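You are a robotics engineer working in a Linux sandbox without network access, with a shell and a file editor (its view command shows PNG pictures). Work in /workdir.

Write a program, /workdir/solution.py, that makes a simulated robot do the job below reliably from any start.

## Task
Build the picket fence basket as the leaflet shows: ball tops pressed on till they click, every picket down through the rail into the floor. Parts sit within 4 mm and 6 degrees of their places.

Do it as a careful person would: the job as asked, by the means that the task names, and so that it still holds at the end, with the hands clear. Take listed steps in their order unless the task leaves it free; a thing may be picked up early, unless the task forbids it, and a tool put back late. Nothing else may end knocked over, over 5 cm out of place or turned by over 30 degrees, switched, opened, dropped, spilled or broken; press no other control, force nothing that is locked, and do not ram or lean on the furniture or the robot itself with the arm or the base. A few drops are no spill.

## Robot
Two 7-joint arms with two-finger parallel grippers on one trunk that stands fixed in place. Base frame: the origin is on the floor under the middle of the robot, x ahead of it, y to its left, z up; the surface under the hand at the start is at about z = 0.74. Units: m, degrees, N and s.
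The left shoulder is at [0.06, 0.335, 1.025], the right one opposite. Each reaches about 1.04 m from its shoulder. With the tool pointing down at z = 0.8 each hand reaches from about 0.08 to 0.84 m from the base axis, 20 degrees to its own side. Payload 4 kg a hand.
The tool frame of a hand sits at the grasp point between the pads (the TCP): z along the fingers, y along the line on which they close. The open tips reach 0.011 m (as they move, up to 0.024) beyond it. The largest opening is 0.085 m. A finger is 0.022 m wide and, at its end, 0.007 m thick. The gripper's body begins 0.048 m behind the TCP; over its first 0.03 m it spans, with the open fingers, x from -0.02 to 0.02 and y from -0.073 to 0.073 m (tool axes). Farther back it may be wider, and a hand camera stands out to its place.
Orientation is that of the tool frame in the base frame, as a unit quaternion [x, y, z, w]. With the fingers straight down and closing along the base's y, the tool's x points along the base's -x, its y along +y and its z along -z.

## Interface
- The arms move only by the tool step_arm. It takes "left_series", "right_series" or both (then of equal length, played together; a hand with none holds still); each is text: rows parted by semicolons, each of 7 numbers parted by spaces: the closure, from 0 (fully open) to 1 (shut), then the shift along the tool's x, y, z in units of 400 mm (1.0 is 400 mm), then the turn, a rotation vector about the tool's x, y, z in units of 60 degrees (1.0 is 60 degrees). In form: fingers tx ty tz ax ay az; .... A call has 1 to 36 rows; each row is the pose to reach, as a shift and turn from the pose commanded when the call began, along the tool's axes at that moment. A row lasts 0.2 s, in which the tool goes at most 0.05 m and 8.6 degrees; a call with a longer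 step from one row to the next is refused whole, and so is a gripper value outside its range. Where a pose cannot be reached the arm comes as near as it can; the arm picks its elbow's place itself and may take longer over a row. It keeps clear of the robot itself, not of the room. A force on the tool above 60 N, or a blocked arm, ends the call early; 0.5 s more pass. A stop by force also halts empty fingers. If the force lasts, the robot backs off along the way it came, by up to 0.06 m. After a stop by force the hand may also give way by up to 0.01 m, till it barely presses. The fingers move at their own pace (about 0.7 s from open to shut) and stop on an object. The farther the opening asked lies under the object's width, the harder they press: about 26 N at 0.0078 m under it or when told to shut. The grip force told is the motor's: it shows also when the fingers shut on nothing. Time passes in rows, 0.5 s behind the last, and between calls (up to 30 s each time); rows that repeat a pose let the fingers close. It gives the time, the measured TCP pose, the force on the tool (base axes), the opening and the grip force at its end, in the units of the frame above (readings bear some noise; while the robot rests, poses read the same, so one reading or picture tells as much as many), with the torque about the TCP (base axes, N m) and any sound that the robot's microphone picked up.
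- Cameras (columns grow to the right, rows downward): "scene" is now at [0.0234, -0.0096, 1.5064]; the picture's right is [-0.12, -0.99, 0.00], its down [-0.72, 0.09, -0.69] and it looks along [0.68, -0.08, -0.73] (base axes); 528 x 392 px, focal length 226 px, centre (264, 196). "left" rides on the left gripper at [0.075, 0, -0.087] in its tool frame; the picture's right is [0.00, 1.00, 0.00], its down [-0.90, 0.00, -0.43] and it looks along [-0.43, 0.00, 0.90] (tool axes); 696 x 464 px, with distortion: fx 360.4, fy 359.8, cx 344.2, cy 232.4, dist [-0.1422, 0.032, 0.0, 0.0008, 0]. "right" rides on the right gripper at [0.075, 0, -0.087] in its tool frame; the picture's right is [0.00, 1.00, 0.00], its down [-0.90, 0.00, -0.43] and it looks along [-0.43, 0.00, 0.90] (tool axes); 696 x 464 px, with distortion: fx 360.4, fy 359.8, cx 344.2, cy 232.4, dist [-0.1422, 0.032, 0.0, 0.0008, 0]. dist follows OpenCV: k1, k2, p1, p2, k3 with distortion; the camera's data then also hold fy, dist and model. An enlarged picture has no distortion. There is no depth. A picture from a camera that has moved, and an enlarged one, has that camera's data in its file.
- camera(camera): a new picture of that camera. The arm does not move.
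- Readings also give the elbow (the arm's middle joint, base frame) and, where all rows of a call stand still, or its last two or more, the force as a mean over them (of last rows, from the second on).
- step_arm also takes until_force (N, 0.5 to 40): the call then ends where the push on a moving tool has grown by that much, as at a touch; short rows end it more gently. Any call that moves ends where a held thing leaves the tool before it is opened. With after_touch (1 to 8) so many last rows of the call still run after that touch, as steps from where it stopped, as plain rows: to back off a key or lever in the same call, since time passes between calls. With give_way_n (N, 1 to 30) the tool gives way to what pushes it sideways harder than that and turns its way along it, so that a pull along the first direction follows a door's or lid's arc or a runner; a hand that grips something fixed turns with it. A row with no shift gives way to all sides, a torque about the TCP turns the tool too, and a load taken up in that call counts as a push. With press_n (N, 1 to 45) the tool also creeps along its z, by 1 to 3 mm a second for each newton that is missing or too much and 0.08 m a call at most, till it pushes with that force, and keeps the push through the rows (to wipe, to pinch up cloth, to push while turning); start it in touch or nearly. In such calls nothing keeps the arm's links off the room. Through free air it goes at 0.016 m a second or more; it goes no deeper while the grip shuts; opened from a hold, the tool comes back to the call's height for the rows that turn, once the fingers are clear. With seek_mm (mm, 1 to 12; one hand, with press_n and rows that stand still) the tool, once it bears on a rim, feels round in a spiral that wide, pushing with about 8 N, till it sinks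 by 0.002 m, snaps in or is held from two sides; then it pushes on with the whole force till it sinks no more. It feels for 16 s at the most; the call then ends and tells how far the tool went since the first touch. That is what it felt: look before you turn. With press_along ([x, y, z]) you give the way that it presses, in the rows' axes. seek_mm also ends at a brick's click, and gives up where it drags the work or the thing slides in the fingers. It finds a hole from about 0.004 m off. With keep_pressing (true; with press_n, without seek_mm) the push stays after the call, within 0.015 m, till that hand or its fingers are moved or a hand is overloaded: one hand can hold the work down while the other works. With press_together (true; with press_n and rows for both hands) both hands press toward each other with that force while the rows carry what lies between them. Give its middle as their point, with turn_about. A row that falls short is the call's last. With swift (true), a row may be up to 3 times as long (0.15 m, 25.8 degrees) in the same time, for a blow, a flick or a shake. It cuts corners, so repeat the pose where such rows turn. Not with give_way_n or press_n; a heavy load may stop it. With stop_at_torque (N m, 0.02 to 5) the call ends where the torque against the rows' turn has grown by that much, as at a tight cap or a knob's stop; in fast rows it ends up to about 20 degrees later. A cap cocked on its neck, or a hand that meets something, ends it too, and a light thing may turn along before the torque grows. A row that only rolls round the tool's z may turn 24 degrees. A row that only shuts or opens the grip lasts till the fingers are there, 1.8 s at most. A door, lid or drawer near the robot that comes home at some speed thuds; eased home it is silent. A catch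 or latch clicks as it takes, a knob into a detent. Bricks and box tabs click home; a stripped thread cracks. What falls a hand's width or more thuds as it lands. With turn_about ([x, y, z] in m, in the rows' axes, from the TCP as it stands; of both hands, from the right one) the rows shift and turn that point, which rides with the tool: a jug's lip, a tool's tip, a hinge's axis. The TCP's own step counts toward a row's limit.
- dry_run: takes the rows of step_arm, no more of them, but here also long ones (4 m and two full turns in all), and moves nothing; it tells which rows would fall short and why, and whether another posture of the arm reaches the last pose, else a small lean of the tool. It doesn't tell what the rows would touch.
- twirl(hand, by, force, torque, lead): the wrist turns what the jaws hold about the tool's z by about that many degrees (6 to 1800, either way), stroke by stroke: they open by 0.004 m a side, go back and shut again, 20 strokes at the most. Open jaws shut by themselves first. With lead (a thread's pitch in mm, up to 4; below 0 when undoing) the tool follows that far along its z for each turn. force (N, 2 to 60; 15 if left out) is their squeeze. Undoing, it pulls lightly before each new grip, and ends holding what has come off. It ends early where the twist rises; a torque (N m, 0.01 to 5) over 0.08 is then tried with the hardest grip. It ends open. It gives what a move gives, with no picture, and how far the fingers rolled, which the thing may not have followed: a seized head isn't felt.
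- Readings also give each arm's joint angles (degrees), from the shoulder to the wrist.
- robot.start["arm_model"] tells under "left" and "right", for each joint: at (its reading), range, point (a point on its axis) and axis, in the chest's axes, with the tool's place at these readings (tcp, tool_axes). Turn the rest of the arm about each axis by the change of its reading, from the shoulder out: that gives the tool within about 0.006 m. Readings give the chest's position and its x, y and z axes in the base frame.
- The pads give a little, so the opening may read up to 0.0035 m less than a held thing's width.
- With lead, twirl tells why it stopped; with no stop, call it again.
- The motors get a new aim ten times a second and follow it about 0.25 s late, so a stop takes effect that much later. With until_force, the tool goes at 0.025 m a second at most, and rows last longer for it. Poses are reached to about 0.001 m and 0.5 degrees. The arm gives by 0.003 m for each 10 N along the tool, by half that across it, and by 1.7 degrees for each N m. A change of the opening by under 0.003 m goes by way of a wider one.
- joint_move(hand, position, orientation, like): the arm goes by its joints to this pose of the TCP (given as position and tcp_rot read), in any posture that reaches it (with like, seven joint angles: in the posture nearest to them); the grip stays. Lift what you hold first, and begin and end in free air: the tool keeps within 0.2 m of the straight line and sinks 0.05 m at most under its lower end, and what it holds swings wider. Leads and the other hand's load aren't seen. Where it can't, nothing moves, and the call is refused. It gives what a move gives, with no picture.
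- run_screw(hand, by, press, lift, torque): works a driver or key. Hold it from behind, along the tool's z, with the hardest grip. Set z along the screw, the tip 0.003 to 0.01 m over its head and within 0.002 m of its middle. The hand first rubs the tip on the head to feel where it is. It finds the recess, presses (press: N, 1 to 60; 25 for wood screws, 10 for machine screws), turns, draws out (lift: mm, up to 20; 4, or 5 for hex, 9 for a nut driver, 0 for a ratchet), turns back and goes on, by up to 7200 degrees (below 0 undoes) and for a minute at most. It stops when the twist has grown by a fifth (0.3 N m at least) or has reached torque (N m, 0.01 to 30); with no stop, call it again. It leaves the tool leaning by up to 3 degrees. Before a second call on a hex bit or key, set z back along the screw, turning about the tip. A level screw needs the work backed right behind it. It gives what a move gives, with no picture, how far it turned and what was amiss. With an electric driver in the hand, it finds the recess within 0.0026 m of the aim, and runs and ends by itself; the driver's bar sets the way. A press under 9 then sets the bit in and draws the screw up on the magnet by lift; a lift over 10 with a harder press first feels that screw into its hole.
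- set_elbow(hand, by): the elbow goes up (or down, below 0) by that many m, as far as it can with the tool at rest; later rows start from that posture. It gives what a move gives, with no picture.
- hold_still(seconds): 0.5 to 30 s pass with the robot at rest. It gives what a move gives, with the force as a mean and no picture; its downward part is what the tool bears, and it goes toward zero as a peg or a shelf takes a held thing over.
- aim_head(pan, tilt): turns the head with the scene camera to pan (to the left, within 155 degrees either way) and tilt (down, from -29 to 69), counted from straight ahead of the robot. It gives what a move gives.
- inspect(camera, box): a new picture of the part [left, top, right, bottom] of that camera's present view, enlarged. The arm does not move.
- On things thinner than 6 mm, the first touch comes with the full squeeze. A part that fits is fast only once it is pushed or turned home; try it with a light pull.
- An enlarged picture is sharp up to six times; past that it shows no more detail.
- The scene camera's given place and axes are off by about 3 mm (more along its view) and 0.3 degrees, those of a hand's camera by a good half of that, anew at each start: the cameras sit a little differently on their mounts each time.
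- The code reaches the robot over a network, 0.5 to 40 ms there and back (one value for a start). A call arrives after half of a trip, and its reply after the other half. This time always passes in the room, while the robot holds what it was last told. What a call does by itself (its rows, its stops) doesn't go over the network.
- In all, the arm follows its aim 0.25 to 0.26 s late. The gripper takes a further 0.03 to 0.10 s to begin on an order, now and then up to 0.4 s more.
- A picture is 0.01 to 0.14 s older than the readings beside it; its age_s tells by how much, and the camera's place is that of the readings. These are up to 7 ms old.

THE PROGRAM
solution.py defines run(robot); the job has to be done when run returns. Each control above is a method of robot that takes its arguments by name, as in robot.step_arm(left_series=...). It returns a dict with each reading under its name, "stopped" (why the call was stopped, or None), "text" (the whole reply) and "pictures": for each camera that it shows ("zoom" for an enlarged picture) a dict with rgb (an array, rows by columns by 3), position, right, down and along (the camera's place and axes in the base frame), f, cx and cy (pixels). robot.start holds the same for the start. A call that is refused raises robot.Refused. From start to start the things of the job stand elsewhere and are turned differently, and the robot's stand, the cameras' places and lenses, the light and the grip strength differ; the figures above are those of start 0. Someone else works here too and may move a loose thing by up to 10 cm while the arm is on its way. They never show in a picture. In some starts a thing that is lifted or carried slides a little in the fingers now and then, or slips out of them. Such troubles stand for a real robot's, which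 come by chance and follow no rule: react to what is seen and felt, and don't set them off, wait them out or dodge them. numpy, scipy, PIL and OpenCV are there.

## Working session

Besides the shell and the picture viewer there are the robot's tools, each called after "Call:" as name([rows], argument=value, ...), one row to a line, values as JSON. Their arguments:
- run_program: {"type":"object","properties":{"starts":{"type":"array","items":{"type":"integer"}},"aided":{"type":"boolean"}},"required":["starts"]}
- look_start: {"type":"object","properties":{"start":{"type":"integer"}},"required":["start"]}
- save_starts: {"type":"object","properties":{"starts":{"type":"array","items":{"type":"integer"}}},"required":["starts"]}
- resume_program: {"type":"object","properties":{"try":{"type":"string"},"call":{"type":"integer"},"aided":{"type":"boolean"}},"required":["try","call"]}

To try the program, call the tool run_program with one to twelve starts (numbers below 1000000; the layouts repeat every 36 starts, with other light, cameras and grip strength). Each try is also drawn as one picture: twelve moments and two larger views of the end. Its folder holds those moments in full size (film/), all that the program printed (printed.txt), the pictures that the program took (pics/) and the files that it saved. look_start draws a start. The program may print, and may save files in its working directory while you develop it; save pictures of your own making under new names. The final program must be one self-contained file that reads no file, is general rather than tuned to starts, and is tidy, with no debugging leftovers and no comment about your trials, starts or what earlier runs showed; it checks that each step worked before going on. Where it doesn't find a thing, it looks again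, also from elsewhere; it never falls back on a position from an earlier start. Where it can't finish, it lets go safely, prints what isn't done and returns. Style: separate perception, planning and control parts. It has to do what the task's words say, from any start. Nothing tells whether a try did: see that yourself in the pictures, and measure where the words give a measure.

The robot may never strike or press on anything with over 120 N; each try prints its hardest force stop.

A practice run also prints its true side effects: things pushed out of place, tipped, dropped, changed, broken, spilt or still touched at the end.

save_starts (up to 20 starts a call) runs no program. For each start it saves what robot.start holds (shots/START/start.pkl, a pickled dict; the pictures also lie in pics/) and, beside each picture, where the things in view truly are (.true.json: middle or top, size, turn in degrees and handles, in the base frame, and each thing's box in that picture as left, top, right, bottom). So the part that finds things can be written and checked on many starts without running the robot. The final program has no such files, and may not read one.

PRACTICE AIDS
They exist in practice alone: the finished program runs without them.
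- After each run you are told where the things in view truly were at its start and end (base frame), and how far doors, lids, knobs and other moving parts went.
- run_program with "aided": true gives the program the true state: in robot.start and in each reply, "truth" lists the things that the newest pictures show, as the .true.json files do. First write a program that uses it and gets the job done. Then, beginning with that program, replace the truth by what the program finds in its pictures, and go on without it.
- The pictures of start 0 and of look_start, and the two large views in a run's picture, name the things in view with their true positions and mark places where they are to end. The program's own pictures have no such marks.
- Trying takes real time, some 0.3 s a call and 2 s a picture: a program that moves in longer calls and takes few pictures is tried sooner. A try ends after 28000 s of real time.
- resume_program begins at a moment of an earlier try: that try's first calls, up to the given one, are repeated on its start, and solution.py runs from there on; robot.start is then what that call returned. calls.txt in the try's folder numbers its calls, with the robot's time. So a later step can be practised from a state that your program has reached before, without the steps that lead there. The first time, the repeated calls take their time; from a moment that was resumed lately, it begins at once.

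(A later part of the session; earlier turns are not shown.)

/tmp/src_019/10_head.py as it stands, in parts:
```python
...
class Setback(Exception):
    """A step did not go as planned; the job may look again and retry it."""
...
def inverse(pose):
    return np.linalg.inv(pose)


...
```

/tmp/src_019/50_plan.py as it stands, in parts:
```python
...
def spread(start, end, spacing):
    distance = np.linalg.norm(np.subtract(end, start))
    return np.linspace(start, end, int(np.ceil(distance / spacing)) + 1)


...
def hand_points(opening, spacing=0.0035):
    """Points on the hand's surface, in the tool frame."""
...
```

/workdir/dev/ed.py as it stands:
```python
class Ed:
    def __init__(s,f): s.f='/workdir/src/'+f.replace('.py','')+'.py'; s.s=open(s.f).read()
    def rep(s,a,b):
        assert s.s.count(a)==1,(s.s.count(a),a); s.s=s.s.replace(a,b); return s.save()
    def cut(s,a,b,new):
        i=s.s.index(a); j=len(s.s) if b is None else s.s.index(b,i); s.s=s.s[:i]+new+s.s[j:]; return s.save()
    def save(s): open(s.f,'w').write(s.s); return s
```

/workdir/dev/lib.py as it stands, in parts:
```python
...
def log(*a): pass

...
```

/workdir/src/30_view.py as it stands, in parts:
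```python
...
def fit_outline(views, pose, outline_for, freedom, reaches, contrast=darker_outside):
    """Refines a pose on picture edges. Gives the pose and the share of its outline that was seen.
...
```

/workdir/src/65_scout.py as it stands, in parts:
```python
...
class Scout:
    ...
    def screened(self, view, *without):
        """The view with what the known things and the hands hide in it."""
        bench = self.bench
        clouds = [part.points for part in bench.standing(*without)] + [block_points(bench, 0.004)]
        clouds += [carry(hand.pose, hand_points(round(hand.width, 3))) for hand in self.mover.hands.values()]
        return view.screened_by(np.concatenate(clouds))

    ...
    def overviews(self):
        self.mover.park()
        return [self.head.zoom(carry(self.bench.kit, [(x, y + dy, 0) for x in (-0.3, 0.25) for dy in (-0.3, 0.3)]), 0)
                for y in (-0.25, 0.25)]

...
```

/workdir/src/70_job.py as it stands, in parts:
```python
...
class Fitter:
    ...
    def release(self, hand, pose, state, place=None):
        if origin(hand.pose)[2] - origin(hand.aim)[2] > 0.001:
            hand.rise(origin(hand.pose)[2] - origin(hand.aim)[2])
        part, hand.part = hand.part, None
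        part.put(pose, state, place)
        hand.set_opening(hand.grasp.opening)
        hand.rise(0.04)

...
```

View /workdir/dev/a.png

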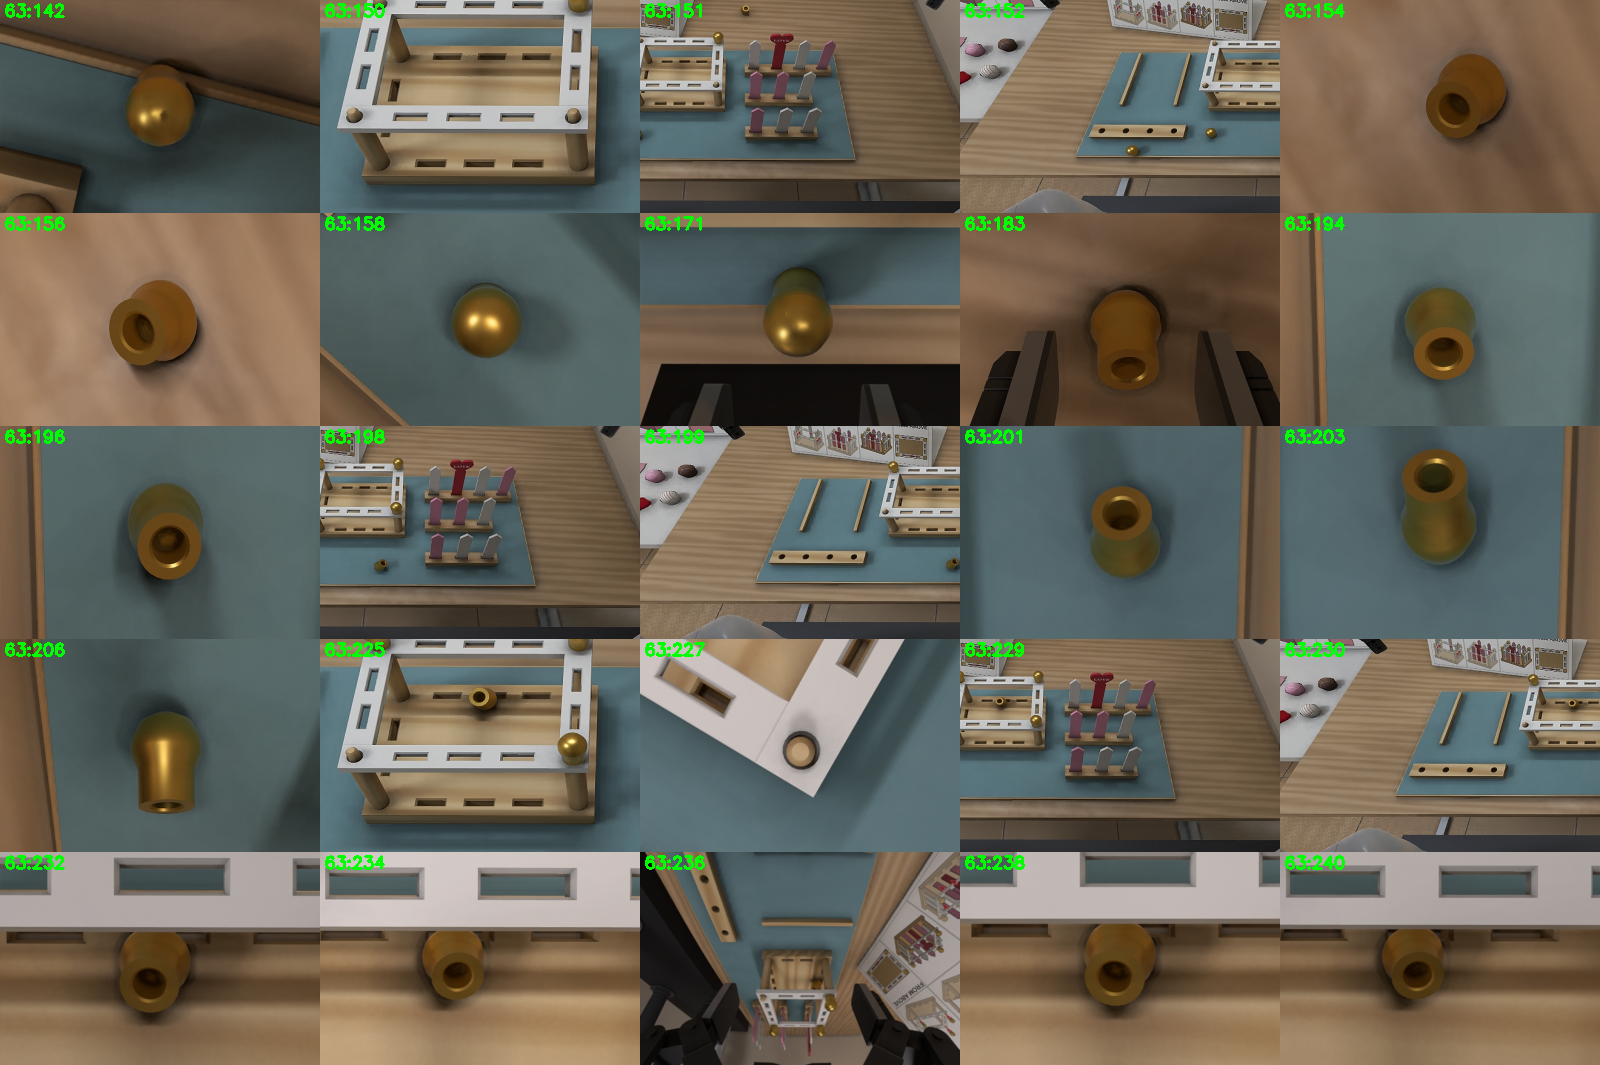

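```bash
cd /workdir/dev && cat > /tmp/e6.py <<'E'
from ed import Ed
Ed('60_control').rep('''        """Points on the hand and on what it holds, in the tool frame."""''','''        """Points on what it holds and on the hand, from its present opening to the one asked, in the tool frame."""''').rep(
"        return hand_points(max(self.opening, round(self.width, 2)))","        return np.concatenate([hand_points(round(width, 3)) for width in spread(self.opening, self.width, 0.045)])")
Ed('65_scout').cut("            kit, share = fit_outline([self.screened(view) for view in self.overviews()]",'            log("MAT"','''            views = [self.screened(view) for view in self.overviews()]
            fits = [fit_outline(views, guess, mat_outline, [0.01, 0.01, 0, 0, 0, 2], (0.012, 0.008, 0.004, 0.002, 0.001),
                                warmth) for guess in (bench.kit, floor @ inverse(bench.floor) @ bench.kit)]
            kit, share = max(fits, key=lambda fit: fit[1])
''')
Ed('70_job').rep('''            self.release(hand, pose, "known", place)
            raise Setback(f"the {part} slid''','''            self.release(hand, pose, "known" if part.attempts < 2 else "unsure", place)
            raise Setback(f"the {part} slid''')
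E
PYTHONPATH=. python /tmp/e6.py; cat t_b.py | head -40; cat t_rand.py; ls ../runs | tr '\n' ' '
```

```text
exec(open('/workdir/dev/lib.py').read())
import re
ims=[]
for run in sorted(glob.glob('/workdir/runs/015_start*')):
    R=runpics(run)
    sh,t=pickle.load(open(sorted(glob.glob(run+'/*_fell.pkl'))[0],'rb')); st=sh[0][2]; kit=st['kit']
    L=[(int(m[1]),m[2]) for l in open(run+'/log.txt') for m in [re.match(r"  #(\d+) inspect \{'camera': '(left|right)'",l)] if m]
    for (a,c),(b,d) in zip(L,L[1:]):
        if b==a+2 and c==d and a+1 not in R:
            vs=[View(load(R[n]),*st['cams'][c]) for n in (a,b)]
            near=vs[0].on_level(vs[0].size/2,0.768)
            p=measure_ball(vs,near)
            if p is None: print(a,None); continue
            B=Bench(); B.kit=kit
            q=measure_ball(vs,origin(B.resting(p)),True)
            print(run[-8:],a,mm(carry(inverse(kit),origin(p))),round(tilt_of(p)),None if q is None else (mm(carry(inverse(kit),origin(q))),round(tilt_of(q))))
            im=draw(vs[1],carry(q,silhouette(BALL,carry(inverse(q),vs[1].eye))[:,0]))
            u=vs[1].project(origin(q)).astype(int); ims.append(cv2.resize(cv2.getRectSubPix(im,(340,340),(float(u[0]),float(u[1]))),(170,170),interpolation=cv2.INTER_AREA))
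tile(ims,8)
import sys
a=sys.argv[1:]; sys.argv=sys.argv[:1]
__name__='x'
exec(open('/workdir/dev/t_plan.py').read())
def case(kind,seed):
    rng=np.random.default_rng(seed); shape={'post':POST,'picket':PICKET,'ball':BALL}[kind]; lay=int(rng.integers(36))
    done={POST:rng.integers(0,4),BALL:rng.integers(5,9),PICKET:rng.integers(9,19)}[shape]
    if done==18: shape=HEART
    job=world(true_kit(lay),B[lay][0] if lay in B else None,done); b=job.bench
    if shape is BALL: b.parts.append(Part(BALL,np.eye(4)))
    col=b.places[done].colour
    part=b.loose(shape,col)[0]; relief=b.relief(part)
    while True:
        x=rng.uniform(-190,130); y={POST:rng.uniform(-130,330),BALL:rng.uniform(-250,250)}.get(shape,rng.uniform(-330,130))
        g=(relief.ground_at(carry(b.kit,(x/1e3,y/1e3,0)))-.772)*1e3
        aa=(x,y,g+{POST:9,BALL:12}.get(shape,2.6),rng.uniform(0,360),81.6 if shape is BALL else 90)
        pose=b.kit@lie(shape,*aa); P=carry(pose,shape_points(shape,0.002))
        if (P[:,2]>relief.ground_at(P)-0.001).all() and relief.tree.query(P)[0].min()>0.0015 and (shape is not BALL or np.ptp(relief.ground_at(origin(pose)+edge_circle(0*EZ,.004,1)[:,0]))==0): break
    part.put(pose); print('==',kind,seed,'lay',lay,'done',done,np.round(aa).astype(int).tolist(),flush=True)
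    return job,part
if a:
  for seed in (range(int(a[1]),int(a[2])) if len(a)==3 and int(a[2])-int(a[1])>20 else map(int,a[1:])):
    solve(*case(a[0],seed))
003_start9 004_start0 005_start0 006_start0 007_start0 008_start2 009_start1 009_start11 009_start12 009_start15 009_start20 009_start27 009_start29 009_start30 009_start31 009_start4 009_start7 009_start8 010_start12 010_start9 011_start0 011_start12 011_start20 012_start0 012_start12 012_start20 013_start0 013_start1 013_start10 013_start11 013_start20 013_start3 013_start4 013_start5 013_start6 013_start7 013_start8 013_start9 014_start2 015_start1 015_start13 015_start14 016_start16 016_start17 016_start18 016_start19 016_start21 016_start22 016_start23 016_start24 017_start16 017_start25 017_start26 017_start28 017_start32 017_start33 017_start34 017_start35 018_start36 018_start37 018_start38 018_start39 018_start40 018_start41 018_start42 018_start43 018_start44 018_start45 018_start46 018_start47 019_start1 019_start2 019_start3 019_start4 020_start48 020_start49 020_start50 020_start51 020_start52 020_start53 021_start54 021_start55 021_start56 021_start57 021_start58 021_start59 021_start60 021_start61 021_start62 021_start63 021_start64 021_start65 022_start62 023_start62 
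```

```bash
cd /workdir && wc -l src/*.py && cat dev/build.sh dev/clean.sh && cat src/10_head.py src/20_kit.py
```

```text
   110 src/10_head.py
    95 src/20_kit.py
   328 src/30_view.py
   134 src/40_find.py
   256 src/45_search.py
   320 src/50_plan.py
   346 src/55_grasp.py
   190 src/58_bench.py
   106 src/59_planner.py
   217 src/60_control.py
   287 src/65_scout.py
   314 src/70_job.py
  2703 total
#!/bin/bash
# usage: build.sh [extra files...]
cd /workdir; cat src/*.py "$@" > solution.py; python -c "import ast;ast.parse(open('solution.py').read())" && wc -l solution.py
#!/bin/bash
cd /workdir; cat src/*.py | grep -v '^ *log(.*$' > solution.py; python -c "import ast;ast.parse(open('solution.py').read())" && wc -l solution.py; python dev/lint.py solution.py
"""Builds the picket fence basket in the leaflet's order: posts, rail, ball tops, pickets.

Parts of this file:
  kit and geometry   the shapes of the kit and small pose helpers
  perception         finds the tray and the parts in pictures
  planning           reach, collisions, grasps and paths
  control            moves the hands and takes the pictures
  job                the leaflet's steps, each with its check

Lengths are in metres and angles in degrees. A pose is a 4 x 4 matrix in the base frame.
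"""
import itertools
from collections import defaultdict
from contextlib import suppress
from dataclasses import dataclass, replace
from functools import cache, cached_property, partial

import cv2
import numpy as np
from scipy import ndimage
from scipy.optimize import least_squares
from scipy.spatial import ConvexHull, KDTree
from scipy.spatial.transform import Rotation


class Setback(Exception):
    """A step did not go as planned; the job may look again and retry it."""


# ----------------------------------------------------------------------------------------------
# Geometry
# ----------------------------------------------------------------------------------------------

EX, EY, EZ = np.eye(3)


def unit(v):
    v = np.asarray(v, float)
    return v / np.maximum(np.linalg.norm(v, axis=-1, keepdims=True), 1e-12)


def shift(x, y=None, z=None):
    pose = np.eye(4)
    pose[:3, 3] = x if y is None else (x, y, z)
    return pose


def turn(rotation_vector):
    pose = np.eye(4)
    pose[:3, :3] = cv2.Rodrigues(np.radians(np.asarray(rotation_vector, float)))[0]
    return pose


def inverse(pose):
    return np.linalg.inv(pose)


def origin(pose):
    return pose[..., :3, 3]


def axis(pose, i):
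    return pose[..., :3, i]


def carry(pose, points):
    """Points given in the frame of a pose, in the frame that the pose is given in."""
    return np.asarray(points, float) @ pose[:3, :3].T + pose[:3, 3]


def turn_of(pose):
    return Rotation.from_matrix(pose[:3, :3]).as_rotvec(degrees=True)


def yaw_of(pose):
    return np.degrees(np.arctan2(pose[1, 0], pose[0, 0]))


def tilt_of(pose):
    return np.degrees(np.arccos(np.clip(pose[2, 2], -1, 1)))


def gap(a, b):
    """Distance and angle between two poses."""
    return np.linalg.norm(origin(a) - origin(b)), np.linalg.norm(turn_of(inverse(a) @ b))


def is_near(a, b, distance, angle):
    return np.all(np.less(gap(a, b), (distance, angle)))


def swing(a, b):
    """Rotation vector of the shortest turn from direction a to direction b."""
    normal = np.cross(a, b)
    return unit(normal) * np.degrees(np.arctan2(np.linalg.norm(normal), np.dot(a, b)))


def nudge(pose, step):
    """The pose shifted by step[:3] and turned by step[3:], both in its own axes."""
    return pose @ shift(step[:3]) @ turn(step[3:])


def raised(pose, height):
    return shift(0, 0, height) @ pose


def wrap(angle):
    return (angle + 180) % 360 - 180


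# ----------------------------------------------------------------------------------------------
# The kit. Its frame lies in the middle of the basket floor's top face, x toward the back.
# A part's frame lies in the middle of its foot; that of a ball top in the middle of its ball.
# ----------------------------------------------------------------------------------------------

MAT_Z, TABLE_Z = -0.020, -0.032
TABLE_HEIGHT, BENCH_HALF = 0.740, 0.650
MAT_X, MAT_Y, TEAL_HALF = (-0.200, 0.120), (-0.378, 0.378), (0.1565, 0.3765)
FLOOR_HALF, RAIL_HALF, RAIL_WINDOW = (0.078, 0.102), (0.076, 0.100), (0.052, 0.076)
RAIL_THICKNESS, RAIL_SEAT = 0.008, 0.082
HOLES = [(0.064, -0.088), (0.064, 0.088), (-0.064, -0.088), (-0.064, 0.088)]
FLOOR_HOLE_RADIUS, RAIL_HOLE_RADIUS, SLOT_HALF = 0.0072, 0.0066, (0.0043, 0.0138)

POST_SEAT, PICKET_SEAT, BALL_SEAT = -0.015, -0.016, 0.109
BALL_RADIUS, COLLAR_RADIUS, BALL_LYING_TILT = 0.012, 0.0095, 81.6
LEAFLET_HALF, LEAFLET_HEIGHT, LEAFLET_LEAN = 0.210, 0.297, 30


@dataclass(frozen=True)
class Shape:
    """A part as convex pieces, each given by its half width at some heights. No thickness means round."""
    name: str
    pieces: tuple
    thickness: float = 0.0

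    @property
    def profile(self):
        return sum(self.pieces, ())

    @property
    def foot(self):
        return self.profile[0][0]

    @property
    def top(self):
        return self.profile[-1][0]

    @property
    def middle(self):
        return (self.foot + self.top) / 2 * EZ

    def half_width(self, heights):
        return np.interp(heights, *np.transpose(self.profile), 0, 0)

    def contains(self, points):
        x, y, z = np.moveaxis(points, -1, 0)
        if self.thickness:
            return (np.abs(y) < self.half_width(z)) & (np.abs(x) < self.thickness / 2)
        return np.hypot(x, y) < self.half_width(z)


POST = Shape("post", (((0, 0.005), (0.001, 0.006), (0.015, 0.006)), ((0.015, 0.009), (0.097, 0.009)),
                      ((0.097, 0.005), (0.114, 0.005), (0.116, 0.003))))
BALL = Shape("ball top", (((-0.019, COLLAR_RADIUS), (-0.007, COLLAR_RADIUS)),
                          ((-0.007, COLLAR_RADIUS), (-0.002, BALL_RADIUS), (0.002, BALL_RADIUS),
                           (0.008, 0.009), (0.011, 0.004))))
PICKET = Shape("picket", (((0, 0.012), (0.127, 0.012), (0.140, 0.0005)),), 0.005)
HEART = Shape("heart picket", (((0, 0.012), (0.128, 0.012), (0.133, 0.008)),
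                               ((0.133, 0.008), (0.143, 0.019), (0.150, 0.024), (0.156, 0.0255),
                                (0.162, 0.023), (0.166, 0.018), (0.168, 0.012))), 0.0055)
RAIL = Shape("rail", (((0, RAIL_HALF[1]), (RAIL_THICKNESS, RAIL_HALF[1])),), 2 * RAIL_HALF[0])

# The leaflet's steps 5 and 6: colour, place and turn of each picket.
PICKET_PLACES = [
    ("white", 0.021, 0.088, 90), ("white", -0.021, 0.088, 90), ("white", 0.064, 0.0, 0),
    ("white", 0.021, -0.088, 90), ("white", -0.021, -0.088, 90),
    ("pink", 0.064, 0.043, 0), ("pink", 0.064, -0.043, 0),
    ("pink", -0.064, 0.043, 0), ("pink", -0.064, -0.043, 0), ("red", -0.064, 0.0, 0),
]

# The tray's own holders: their sockets, and their blocks as (x from, x to, y from, y to, top).
POST_SOCKETS = [(-0.140, 0.169 + 0.054 * i, -0.017) for i in range(4)]
PICKET_SOCKETS = [(x, -0.170 - 0.055 * i, MAT_Z)
                  for x, count in ((-0.140, 3), (-0.050, 3), (0.040, 4)) for i in range(count)]
RAIL_REST = (0.020, 0.250, -0.006)
TRAY_BLOCKS = [
    (-0.155, -0.125, 0.146, 0.354, 0.004), (-0.153, -0.127, -0.303, -0.147, 0.003),
    (-0.063, -0.037, -0.303, -0.147, 0.003), (0.027, 0.053, -0.358, -0.147, 0.003),
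    (-0.065, 0.105, 0.183, 0.189, -0.006), (-0.065, 0.105, 0.311, 0.317, -0.006),
]
FLOOR_BLOCK = (-FLOOR_HALF[0], FLOOR_HALF[0], -FLOOR_HALF[1], FLOOR_HALF[1], 0.0)


@dataclass
class Site:
    """The poses of the kit's tray, of the basket's floor that lies loose on it, and of the standing leaflet."""
    kit: np.ndarray = None
    floor: np.ndarray = None
    leaflet: np.ndarray = None

    @property
    def blocks(self):
        return [(self.kit, block) for block in TRAY_BLOCKS] + [(self.floor, FLOOR_BLOCK)]
```

```bash
cd /workdir && cat src/30_view.py src/40_find.py
```

```text
# ----------------------------------------------------------------------------------------------
# Perception
# ----------------------------------------------------------------------------------------------

class View:
    """A picture with its camera's pose, corrected for the camera's seat, colour cast and offset."""

    FAR = 9.0

    def __init__(self, picture, seat=np.zeros(6), gain=1.0, offset=0.0):
        self.rgb = (np.asarray(picture["rgb"]) * gain).astype(np.float32)
        self.log = np.log(self.rgb + 8)
        self.told = shift(np.asarray(picture["position"]) - offset)
        axes = np.column_stack([picture[name] for name in ("right", "down", "along")])
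        self.told[:3, :3] = Rotation.from_matrix(axes).as_matrix()
        self.pose = nudge(self.told, seat)
        self.focal = np.array([picture["f"], picture.get("fy", picture["f"])])
        self.centre = np.array([picture["cx"], picture["cy"]]) - 0.5
        self.lens = np.asarray(picture.get("dist", np.zeros(5)), float)
        self.size = np.array(self.rgb.shape[1::-1])
        self.depth = np.full(self.rgb.shape[:2], self.FAR, np.float32)

    @property
    def eye(self):
        return origin(self.pose)

    def project(self, points, pose=None):
        local = carry(inverse(self.pose if pose is None else pose), points)
        depth = np.maximum(local[..., 2], 1e-3)
        x, y = local[..., 0] / depth, local[..., 1] / depth
        k1, k2, p1, p2, k3 = self.lens
        r2 = np.minimum(x * x + y * y, 4)
        k = 1 + r2 * (k1 + r2 * (k2 + r2 * k3))
        bent = [x * k + 2 * p1 * x * y + p2 * (r2 + 2 * x * x),
                y * k + 2 * p2 * x * y + p1 * (r2 + 2 * y * y)]
        return np.stack(bent, -1) * self.focal + self.centre

    def rays(self, pixels):
        flat = (np.asarray(pixels, float) - self.centre) / self.focal
        if flat.size:
            flat = cv2.undistortPoints(flat.reshape(-1, 1, 2), np.eye(3), self.lens).reshape(flat.shape)
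        return unit(np.concatenate([flat, np.ones_like(flat[..., :1])], -1)) @ self.pose[:3, :3].T

    def on_level(self, pixels, z):
        rays = self.rays(pixels)
        return self.eye + rays * (z - self.eye[2]) / np.minimum(rays[..., 2:], -1e-3)

    def pixel_size(self, points):
        return np.maximum((points - self.eye) @ axis(self.pose, 2), 1e-3) / self.focal[0]

    def inside(self, pixels, border=1):
        return np.all((pixels >= border) & (pixels <= self.size - 1 - border), -1)

    def sample(self, image, pixels):
        flat = np.clip(pixels, -1e4, 1e4).astype(np.float32).reshape(-1, pixels.shape[-2], 2)
        values = cv2.remap(image, flat, None, cv2.INTER_LINEAR, borderMode=cv2.BORDER_REPLICATE)
        return values.reshape(pixels.shape[:-1] + image.shape[2:])

    def colours(self, points):
        """Logarithms of red, green and blue at these points."""
        return self.sample(self.log, self.project(points))

    def ahead(self, points):
        """Those of the points that lie well in front of the camera."""
        ways = points - self.eye
        return points[ways @ axis(self.pose, 2) > 0.01 + 0.5 * np.linalg.norm(ways, axis=1)]

    def screened_by(self, cloud, spacing=0.004):
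        """Notes how far off the known things are, given as points on their surfaces."""
        cloud, self.depth[:] = self.ahead(cloud), self.FAR
        pixels, distances = self.project(cloud), np.linalg.norm(cloud - self.eye, axis=1)
        radii = np.minimum(0.6 * spacing / self.pixel_size(cloud) + 0.5, 90).astype(int)
        shown = np.flatnonzero(self.inside(pixels, -radii[:, None]))
        for i in shown[np.argsort(-distances[shown])]:
            cv2.circle(self.depth, np.rint(pixels[i]).astype(int), radii[i], distances[i], -1)
        return self

    def blank_out(self, points):
        """Marks all that lies within these points' outline as hidden."""
        points = self.ahead(points)
        if len(points):
            hull = cv2.convexHull(self.project(points).astype(np.int32))
            cv2.polylines(cv2.fillConvexPoly(self.depth, hull, 0), [hull], True, 0, 12)

    def shows(self, points, pixels):
        distances = np.linalg.norm(points - self.eye, axis=-1)
        return self.inside(pixels) & (self.sample(self.depth, pixels) > distances - 0.004)


def warmth(log_colours):
    """High on wood, low on the teal mat."""
    return log_colours[..., 0] - log_colours[..., 2]


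def redness(log_colours):
    return log_colours[..., 0] - log_colours[..., 1]


def plane_grid(xs, ys, z):
    x, y = np.meshgrid(xs, ys, indexing="ij")
    return np.stack([x, y, np.full_like(x, z)], -1)


# An outline is an array of edge samples, each a point, its tangent and its outward normal.

def edge_line(start, end, outward, spacing=0.004):
    start, end = np.array(start, float), np.array(end, float)
    count = max(1, round(np.linalg.norm(end - start) / spacing))
    return np.array([[start + (end - start) * (i + 0.5) / count, unit(end - start), outward]
                     for i in range(count)])


def edge_rectangle(x, y, z, half, outward, spacing=0.004):
    centre, sides = np.array([x, y, z]), []
    for normal, along, a, b in ((EX, EY, *half), (EY, EX, *half[::-1])):
        for sign in (-1, 1):
            middle, reach = centre + sign * a * normal, (b - 0.0015) * along
            sides.append(edge_line(middle - reach, middle + reach, sign * outward * normal, spacing))
    return np.concatenate(sides)


def edge_circle(centre, radius, outward, first=EX, second=EY, count=12):
    angles = np.arange(count)[:, None] * 2 * np.pi / count
    radial = np.cos(angles) * first + np.sin(angles) * second
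    tangent = np.cos(angles) * second - np.sin(angles) * first
    return np.stack([np.asarray(centre) + radius * radial, tangent, outward * radial], 1)


def carry_outline(pose, outline):
    moved = outline @ pose[:3, :3].T
    moved[:, 0] += origin(pose)
    return moved


def openings_outline(z, hole_radius):
    slots = [edge_rectangle(x, y, z, SLOT_HALF[::-1] if turned else SLOT_HALF, -1)
             for _, x, y, turned in PICKET_PLACES]
    return np.concatenate(slots + [edge_circle((x, y, z), hole_radius, -1) for x, y in HOLES])


def skyline(outline, eye):
    """The part of a top face's rim whose side wall is hidden from the eye."""
    return outline[np.sum(outline[:, 2] * (eye - outline[:, 0]), 1) < 0]


def floor_outline(eye):
    rim = edge_rectangle(0, 0, 0, FLOOR_HALF, 1)
    return np.concatenate([openings_outline(0, FLOOR_HOLE_RADIUS), skyline(rim, eye)])


def mat_outline(_eye):
    return edge_rectangle(np.mean(MAT_X), 0, MAT_Z, TEAL_HALF, 1, 0.006)


def rail_outline(eye):
    rim = np.concatenate([edge_rectangle(0, 0, RAIL_THICKNESS, RAIL_HALF, 1),
                          edge_rectangle(0, 0, RAIL_THICKNESS, RAIL_WINDOW, -1)])
    return np.concatenate([openings_outline(RAIL_THICKNESS, RAIL_HOLE_RADIUS), skyline(rim, eye)])


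@cache
def shape_edges(shape):
    """Samples on the edges of a part's pieces, each a point, its tangent and its two faces' normals."""
    samples = []
    for piece in shape.pieces:
        hull = ConvexHull(np.concatenate([
            [(i * shape.thickness / 2, j * width, z) for i in (-1, 1) for j in (-1, 1)] if shape.thickness
            else edge_circle(z * EZ, width, 1, count=24)[:, 0] for z, width in piece]))
        for (face, corner), other in np.ndenumerate(hull.neighbors):
            normals = hull.equations[[face, other], :3]
            if other > face and normals[0] @ normals[1] < 0.999:
                start, end = hull.points[np.delete(hull.simplices[face], corner)]
                spacing = 0.004 if abs(start[2] - end[2]) > 0.03 else 0.0015
                samples += [[*sample[:2], *normals] for sample in edge_line(start, end, EZ, spacing)]
    return np.array(samples)


def silhouette(shape, eye):
    """The outline of a part as seen from this eye."""
    if shape is RAIL:
        return rail_outline(eye)
    points, tangents, first, second = np.moveaxis(shape_edges(shape), 1, 0)
    sight, outward = unit(eye - points), unit(first + second)
    rim = np.sum(sight * first, 1) * np.sum(sight * second, 1) < 0
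    hidden = shape.contains(points + 0.0003 * outward + np.arange(0, 0.04, 0.002)[:, None, None] * sight).any(0)
    return np.stack([points, tangents, outward], 1)[rim & ~hidden]


def darker_outside(slopes):
    return -slopes[..., 0]


def any_change(slopes):
    grey = slopes.mean(-1, keepdims=True)
    return np.sqrt(grey[..., 0] ** 2 + 6 * np.sum((slopes - grey) ** 2, -1))


class EdgeMatch:
    """The picture's edges that lie within some reach of an outline's samples."""

    def __init__(self, view, pose, outline, reach, contrast, camera=None):
        placed = carry_outline(pose, outline)
        points = placed[:, 0]
        pixels = view.project(points, camera)
        tangent = unit(view.project(points + 1e-4 * placed[:, 1], camera) - pixels)
        outward = view.project(points + 1e-4 * placed[:, 2], camera) - pixels
        normal = tangent[:, ::-1] * (1, -1)
        normal *= np.sign(np.sum(normal * outward, 1))[:, None]
        scale = view.pixel_size(points)
        count = int(np.clip(2 * reach / np.median(scale), 4, 160)) + 4
        steps = np.arange(-count, count + 1) / 2
        track = pixels[:, None] + steps[:, None] * normal[:, None]
        profile = np.mean([view.sample(view.rgb, track + side * tangent[:, None])
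                           for side in (-2, -1, 0, 1, 2)], 0)
        slopes = ndimage.gaussian_filter1d(profile, 1.6, axis=1, order=1)
        strength = contrast(slopes / (profile.mean(1, keepdims=True) + 15))[:, 3:-3]
        best = np.argmax(strength[:, 1:-1], 1) + 1
        before, peak, after = (strength[np.arange(len(best)), best + i] for i in (-1, 0, 1))
        offset = steps[3:-3][best] + 0.25 * (after - before) / np.maximum(2 * peak - before - after, 1e-6)
        self.shown = view.inside(track[:, 0]) & view.inside(track[:, -1]) & view.shows(points, pixels)
        keep = self.shown & (peak > 0.008) & (peak >= np.maximum(before, after))
        self.view, self.points, self.scale, self.strength = view, outline[keep, 0], scale[keep], peak[keep]
        self.normal, self.edges = normal[keep], (pixels + offset[:, None] * normal)[keep]

    def misses(self, pose, camera=None):
        """How far each sample lies off its edge."""
        pixels = self.view.project(carry(pose, self.points), camera)
        return np.sum((pixels - self.edges) * self.normal, 1) * self.scale


def tempered(misses, scale):
    """Residuals whose squares grow only slowly for samples that caught a wrong edge."""
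    return np.sign(misses) * np.sqrt(np.log1p((misses / scale) ** 2))


def fit_outline(views, pose, outline_for, freedom, reaches, contrast=darker_outside):
    """Refines a pose on picture edges. Gives the pose and the share of its outline that was seen.

    freedom: the expected error along and about each of the pose's own axes; 0 holds it fixed.
    """
    freedom, start = np.array(freedom, float), pose
    free = np.diag(freedom)[:, freedom > 0]
    state = np.zeros(free.shape[1])
    for reach in reaches:
        matches = [EdgeMatch(view, pose, outline_for(carry(inverse(pose), view.eye)), reach, contrast)
                   for view in views]

        def residuals(trial):
            misses = np.concatenate([match.misses(nudge(start, free @ trial)) for match in matches])
            return np.concatenate([tempered(misses, reach / 4), trial])

        state = least_squares(residuals, state, method="lm", max_nfev=200).x
        pose = nudge(start, free @ state)
    hits = sum(np.sum(np.abs(match.misses(pose)) < np.maximum(0.0005, match.scale)) for match in matches)
    return pose, hits / max(sum(match.shown.sum() for match in matches), 20)


def calibrate(views_by_camera, kit):
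    """Fits the kit's pose and each camera's seat to views of the floor from several sides."""
    names = list(views_by_camera)
    kit_freedom = np.array([0.02, 0.02, 0.0001, 0, 0, 3])
    seat_freedom = np.array([0.0015] * 3 + [0.15] * 3) / 4

    def unpack(state):
        seats = {name: state[6 * i + 6:6 * i + 12] * seat_freedom * (2 if name == "scene" else 1)
                 for i, name in enumerate(names)}
        return nudge(kit, state[:6] * kit_freedom), seats

    matches = []
    for name in names:
        for view in views_by_camera[name]:
            seen, share = fit_outline([view], kit, floor_outline, [0.02, 0.02, 0.005, 0.3, 0.3, 3],
                                      (0.008, 0.004, 0.002, 0.001))
            if share > 0.4:
                outline = floor_outline(carry(inverse(seen), view.eye))
                matches.append((name, EdgeMatch(view, seen, outline, 0.0008, darker_outside)))
    if len(matches) < 3:
        raise Setback("the basket's floor doesn't show clearly")

    def residuals(state, scale):
        pose, seats = unpack(state)
        misses = [match.misses(pose, nudge(match.view.told, seats[name])) for name, match in matches]
        return np.concatenate([tempered(miss, scale) for miss in misses] + [state * 0.0003 / scale])

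    state = np.zeros(6 + 6 * len(names))
    for scale in (0.004, 0.0003):
        state = least_squares(residuals, state, args=(scale,), method="lm").x
    return unpack(state)


def find_floor(view, last):
    """The pose of the basket's floor, searched from its last one outward; None if it doesn't show there."""
    for x, y, yaw in sorted(itertools.product(range(-3, 4), repeat=3), key=np.linalg.norm):
        floor, share = fit_outline([view], last @ shift(0.009 * x, 0.009 * y, 0) @ turn(6 * yaw * EZ), floor_outline,
                                   [0.01, 0.01, 0, 0, 0, 3], (0.008, 0.004, 0.002, 0.001))
        if share > 0.5:
            return floor
    return None


def find_kit(view):
    """The kit's rough pose from an overview: the teal mat with its wooden floor and blocks."""
    cell, z = 0.005, TABLE_HEIGHT - TABLE_Z
    xs, ys = np.arange(0.0, 1.1, cell), np.arange(-0.9, 0.9, cell)
    plan = warmth(view.colours(plane_grid(xs, ys, z - 0.008))).astype(np.float32)
    around = plane_grid(np.arange(-70, 56) * cell, np.arange(-90, 91) * cell, 0)
    best = (0.4, None)
    for yaw in range(-24, 25, 2):
        x, y, _ = np.moveaxis(carry(turn(-yaw * EZ), around), -1, 0)

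        def within(x0, x1, y0, y1, margin=0.0):
            return (x > x0 - margin) & (x < x1 + margin) & (y > y0 - margin) & (y < y1 + margin)

        wood = ~within(*MAT_X, *MAT_Y)
        for block in (*TRAY_BLOCKS, FLOOR_BLOCK):
            wood |= within(*block[:4])
        known = within(*MAT_X, *MAT_Y, 0.03) & ~within(-0.13, 0.2, -0.42, -0.14)
        scores = cv2.matchTemplate(plan, wood.astype(np.float32), cv2.TM_CCOEFF_NORMED,
                                   mask=known.astype(np.float32))
        scores = np.where(np.abs(scores) <= 1, scores, 0)
        i, j = np.unravel_index(np.argmax(scores), scores.shape)
        if scores[i, j] > best[0]:
            best = scores[i, j], shift(xs[i + 70], ys[j + 90], z) @ turn(yaw * EZ)
    if best[1] is None:
        return None
    return fit_outline([view], best[1], floor_outline, [0.01, 0.01, 0, 0, 0, 1], (0.008, 0.006))[0]


def colour_gain(view, kit):
    """The factors that give the basket's floor the colour of pine in even light."""
    middle = plane_grid(np.linspace(-0.05, 0.05, 30), np.linspace(-0.07, 0.07, 30), 0)
    seen = view.sample(view.rgb, view.project(carry(kit, middle)))
    return np.array([190, 150, 98]) / np.maximum(np.median(seen, (0, 1)), 10)


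def bluer_inside(slopes):
    return -slopes[..., 2]


def leaflet_outline(_eye=None):
    ridge = carry(turn(LEAFLET_LEAN * EY), LEAFLET_HEIGHT * EZ)
    side = LEAFLET_HALF * EY
    return np.concatenate([edge_line(a, b, outward, 0.03) for a, b, outward in (
        (-side, side, -unit(ridge)), (ridge - side, ridge + side, unit(ridge)),
        (side, ridge + side, EY), (-side, ridge - side, -EY))])


def find_leaflet(view, kit):
    """The pose of the standing leaflet's lower front edge, by its white margin; None if not seen."""
    outline = leaflet_outline()[::2]
    feet = carry(kit, plane_grid(np.arange(0.1, 0.42, 0.008), np.arange(-0.4, 0.45, 0.008), TABLE_Z))
    feet, blue, best = feet.reshape(-1, 1, 3), cv2.GaussianBlur(view.log[..., 2], (0, 0), 0.7), (0.12, None)
    for yaw in range(-36, 37, 3):
        points, _, outward = np.moveaxis(carry_outline(turn((yaw + yaw_of(kit)) * EZ), outline), 1, 0)
        inner, outer = (view.sample(blue, view.project(feet + points + step * outward)) for step in (-0.009, 0.009))
        scores = np.clip(inner - outer, -0.3, 0.3).mean(1)
        if scores.max() > best[0]:
            best = scores.max(), shift(feet[np.argmax(scores), 0]) @ turn((yaw + yaw_of(kit)) * EZ)
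    if best[1] is None:
        return None
    return fit_outline([view], best[1], leaflet_outline, [0.02, 0.02, 0, 0, 0, 5], (0.015, 0.008), bluer_inside)[0]


PALE_RIM = 0.0008  # the outermost rim of a ball top mirrors its surroundings and isn't gold


def goldness(log_colours):
    return log_colours[..., 1] - log_colours[..., 2] - 0.7 * np.abs(redness(log_colours) - 0.15)


def gold_patches(view):
    gold = goldness(cv2.GaussianBlur(view.log, (0, 0), 1)) > 0.5
    contours, _ = cv2.findContours(gold.astype(np.uint8), cv2.RETR_EXTERNAL, cv2.CHAIN_APPROX_NONE)
    return [contour[:, 0] for contour in contours if len(contour) > 8]


def ball_places(view, pixel, relief):
    """Where along a pixel's ray a ball top could rest: on the mat or the floor, or high up on the frame."""
    on_mat, on_floor, on_frame = (view.on_level(pixel, origin(relief.kit)[2] + level)
                                  for level in (MAT_Z + BALL_RADIUS, BALL_RADIUS, BALL_SEAT))
    over_floor = np.all(np.abs(carry(inverse(relief.floor), [on_floor, on_frame])[:, :2]) < FLOOR_HALF, 1)
    supported = over_floor[1] and relief.height_at(on_frame) > on_frame[2] - 0.025
    return [on_floor if over_floor[0] else on_mat] + [on_frame] * int(supported)


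def spot_balls(view, relief, known):
    """Rough places of ball tops other than the known ones, each with the share of a ball that shows."""
    page = None if relief.leaflet is None else cv2.convexHull(
        view.project(carry(relief.leaflet, leaflet_outline()[:, 0])).astype(np.float32))
    for patch in gold_patches(view):
        way = view.rays(patch.mean(0))
        printed = page is not None and cv2.pointPolygonTest(page, patch.mean(0), True) > 3
        if any(np.linalg.norm(np.cross(way, other - view.eye)) < BALL_RADIUS for other in known):
            continue
        across = unit(np.cross(way, axis(view.pose, 0)))
        for place in ball_places(view, patch.mean(0), relief)[printed:]:
            rim = view.rays(patch) @ np.column_stack([across, np.cross(way, across)])
            rim = (rim * np.linalg.norm(place - view.eye) / BALL_RADIUS).astype(np.float32)
            share, radius = cv2.contourArea(rim) / np.pi, cv2.minEnclosingCircle(rim)[1]
            nearby = np.all(np.abs(carry(inverse(relief.kit), place)[:2]) < (0.36, 0.62))
            if nearby and 0.2 < share < 1.8 and 0.7 < radius < 1.6 and share > 0.35 * radius ** 2:
                yield place, share


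def ball_misses(pose, eyes, rays):
    """How far rays pass outside a ball top, which is a convex collar under a convex head."""
    way = origin(pose) - eyes
    offsets = rays * np.sum(way * rays, 1, keepdims=True) - way
    first, angles = unit(offsets)[:, None], np.radians(np.arange(-90, 91, 6))[:, None]
    normals = np.cos(angles) * first + np.sin(angles) * np.cross(rays[:, None], first)
    rise, reached = (normals @ axis(pose, 2))[..., None], np.sum(normals * offsets[:, None], -1)
    extents = [rise * heights + np.sqrt(1.000001 - rise ** 2) * radii
               for heights, radii in map(np.transpose, BALL.pieces)]
    return np.minimum(*(np.max(reached - extent.max(-1), 1) for extent in extents))


def ball_rim(views, near):
    """Eyes and rays along the rim of the gold patch that lies nearest to a place in each view."""
    rims = []
    for view in views:
        pixel, radius = view.project(near), BALL_RADIUS / view.pixel_size(near)
        patches = [patch for patch in gold_patches(view) if cv2.contourArea(patch) > radius ** 2]
        if patches:
            patch = min(patches, key=lambda patch: np.linalg.norm(patch.mean(0) - pixel))
            rays = view.rays(patch[np.linspace(0, len(patch) - 1, 90).astype(int)])
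            rims.append(np.stack([np.broadcast_to(view.eye, rays.shape), rays]))
    return rims


def measure_ball(views, near, height_known=False):
    """The pose of a standing or lying ball top near a place; None if none shows there."""
    rims = ball_rim(views, near)
    if not rims:
        return None
    eyes, rays = np.concatenate(rims, 1)
    middle = rims[0][1].mean(0)
    centre = eyes[0] + middle * (near[2] - eyes[0, 2]) / middle[2]
    fits, freedom = [], np.array([0.02, 0.02, 0 if height_known else 0.02])
    for tilt, heading in [(0, 0)] + [(BALL_LYING_TILT, heading) for heading in range(0, 360, 45)]:
        def pose_of(state):
            return shift(centre + state[:3] * freedom) @ turn((heading + state[3] * 90) * EZ) @ turn(tilt * EY)

        def misses(state):
            return ball_misses(pose_of(state), eyes, rays) + PALE_RIM * (1 + state[4] / 12)

        state = np.zeros(5)
        for scale in (0.003, 0.0007):
            state = least_squares(lambda trial: np.r_[tempered(misses(trial), scale), trial], state, method="lm").x
        off = np.abs(misses(state))
        fits.append((np.minimum(off, 0.003).mean() + (0.0002 if tilt else 0), np.mean(off < 0.0008), pose_of(state)))
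    _, share, pose = min(fits, key=lambda fit: fit[0])
    return pose if share > 0.5 else None


def picket_colours(views, pickets):
    """Names the colours of the ten pickets by their rank in redness."""
    face = np.array([(0, y, z) for y in (-0.005, 0, 0.005) for z in np.linspace(0.105, 0.125, 5)])
    reds = [np.median([redness(view.colours(carry(pose, face))) for view in views]) for pose in pickets]
    names = sorted((colour for colour, *_ in PICKET_PLACES), key=["white", "pink", "red"].index)
    return [names[rank] for rank in np.argsort(np.argsort(reds))]
```

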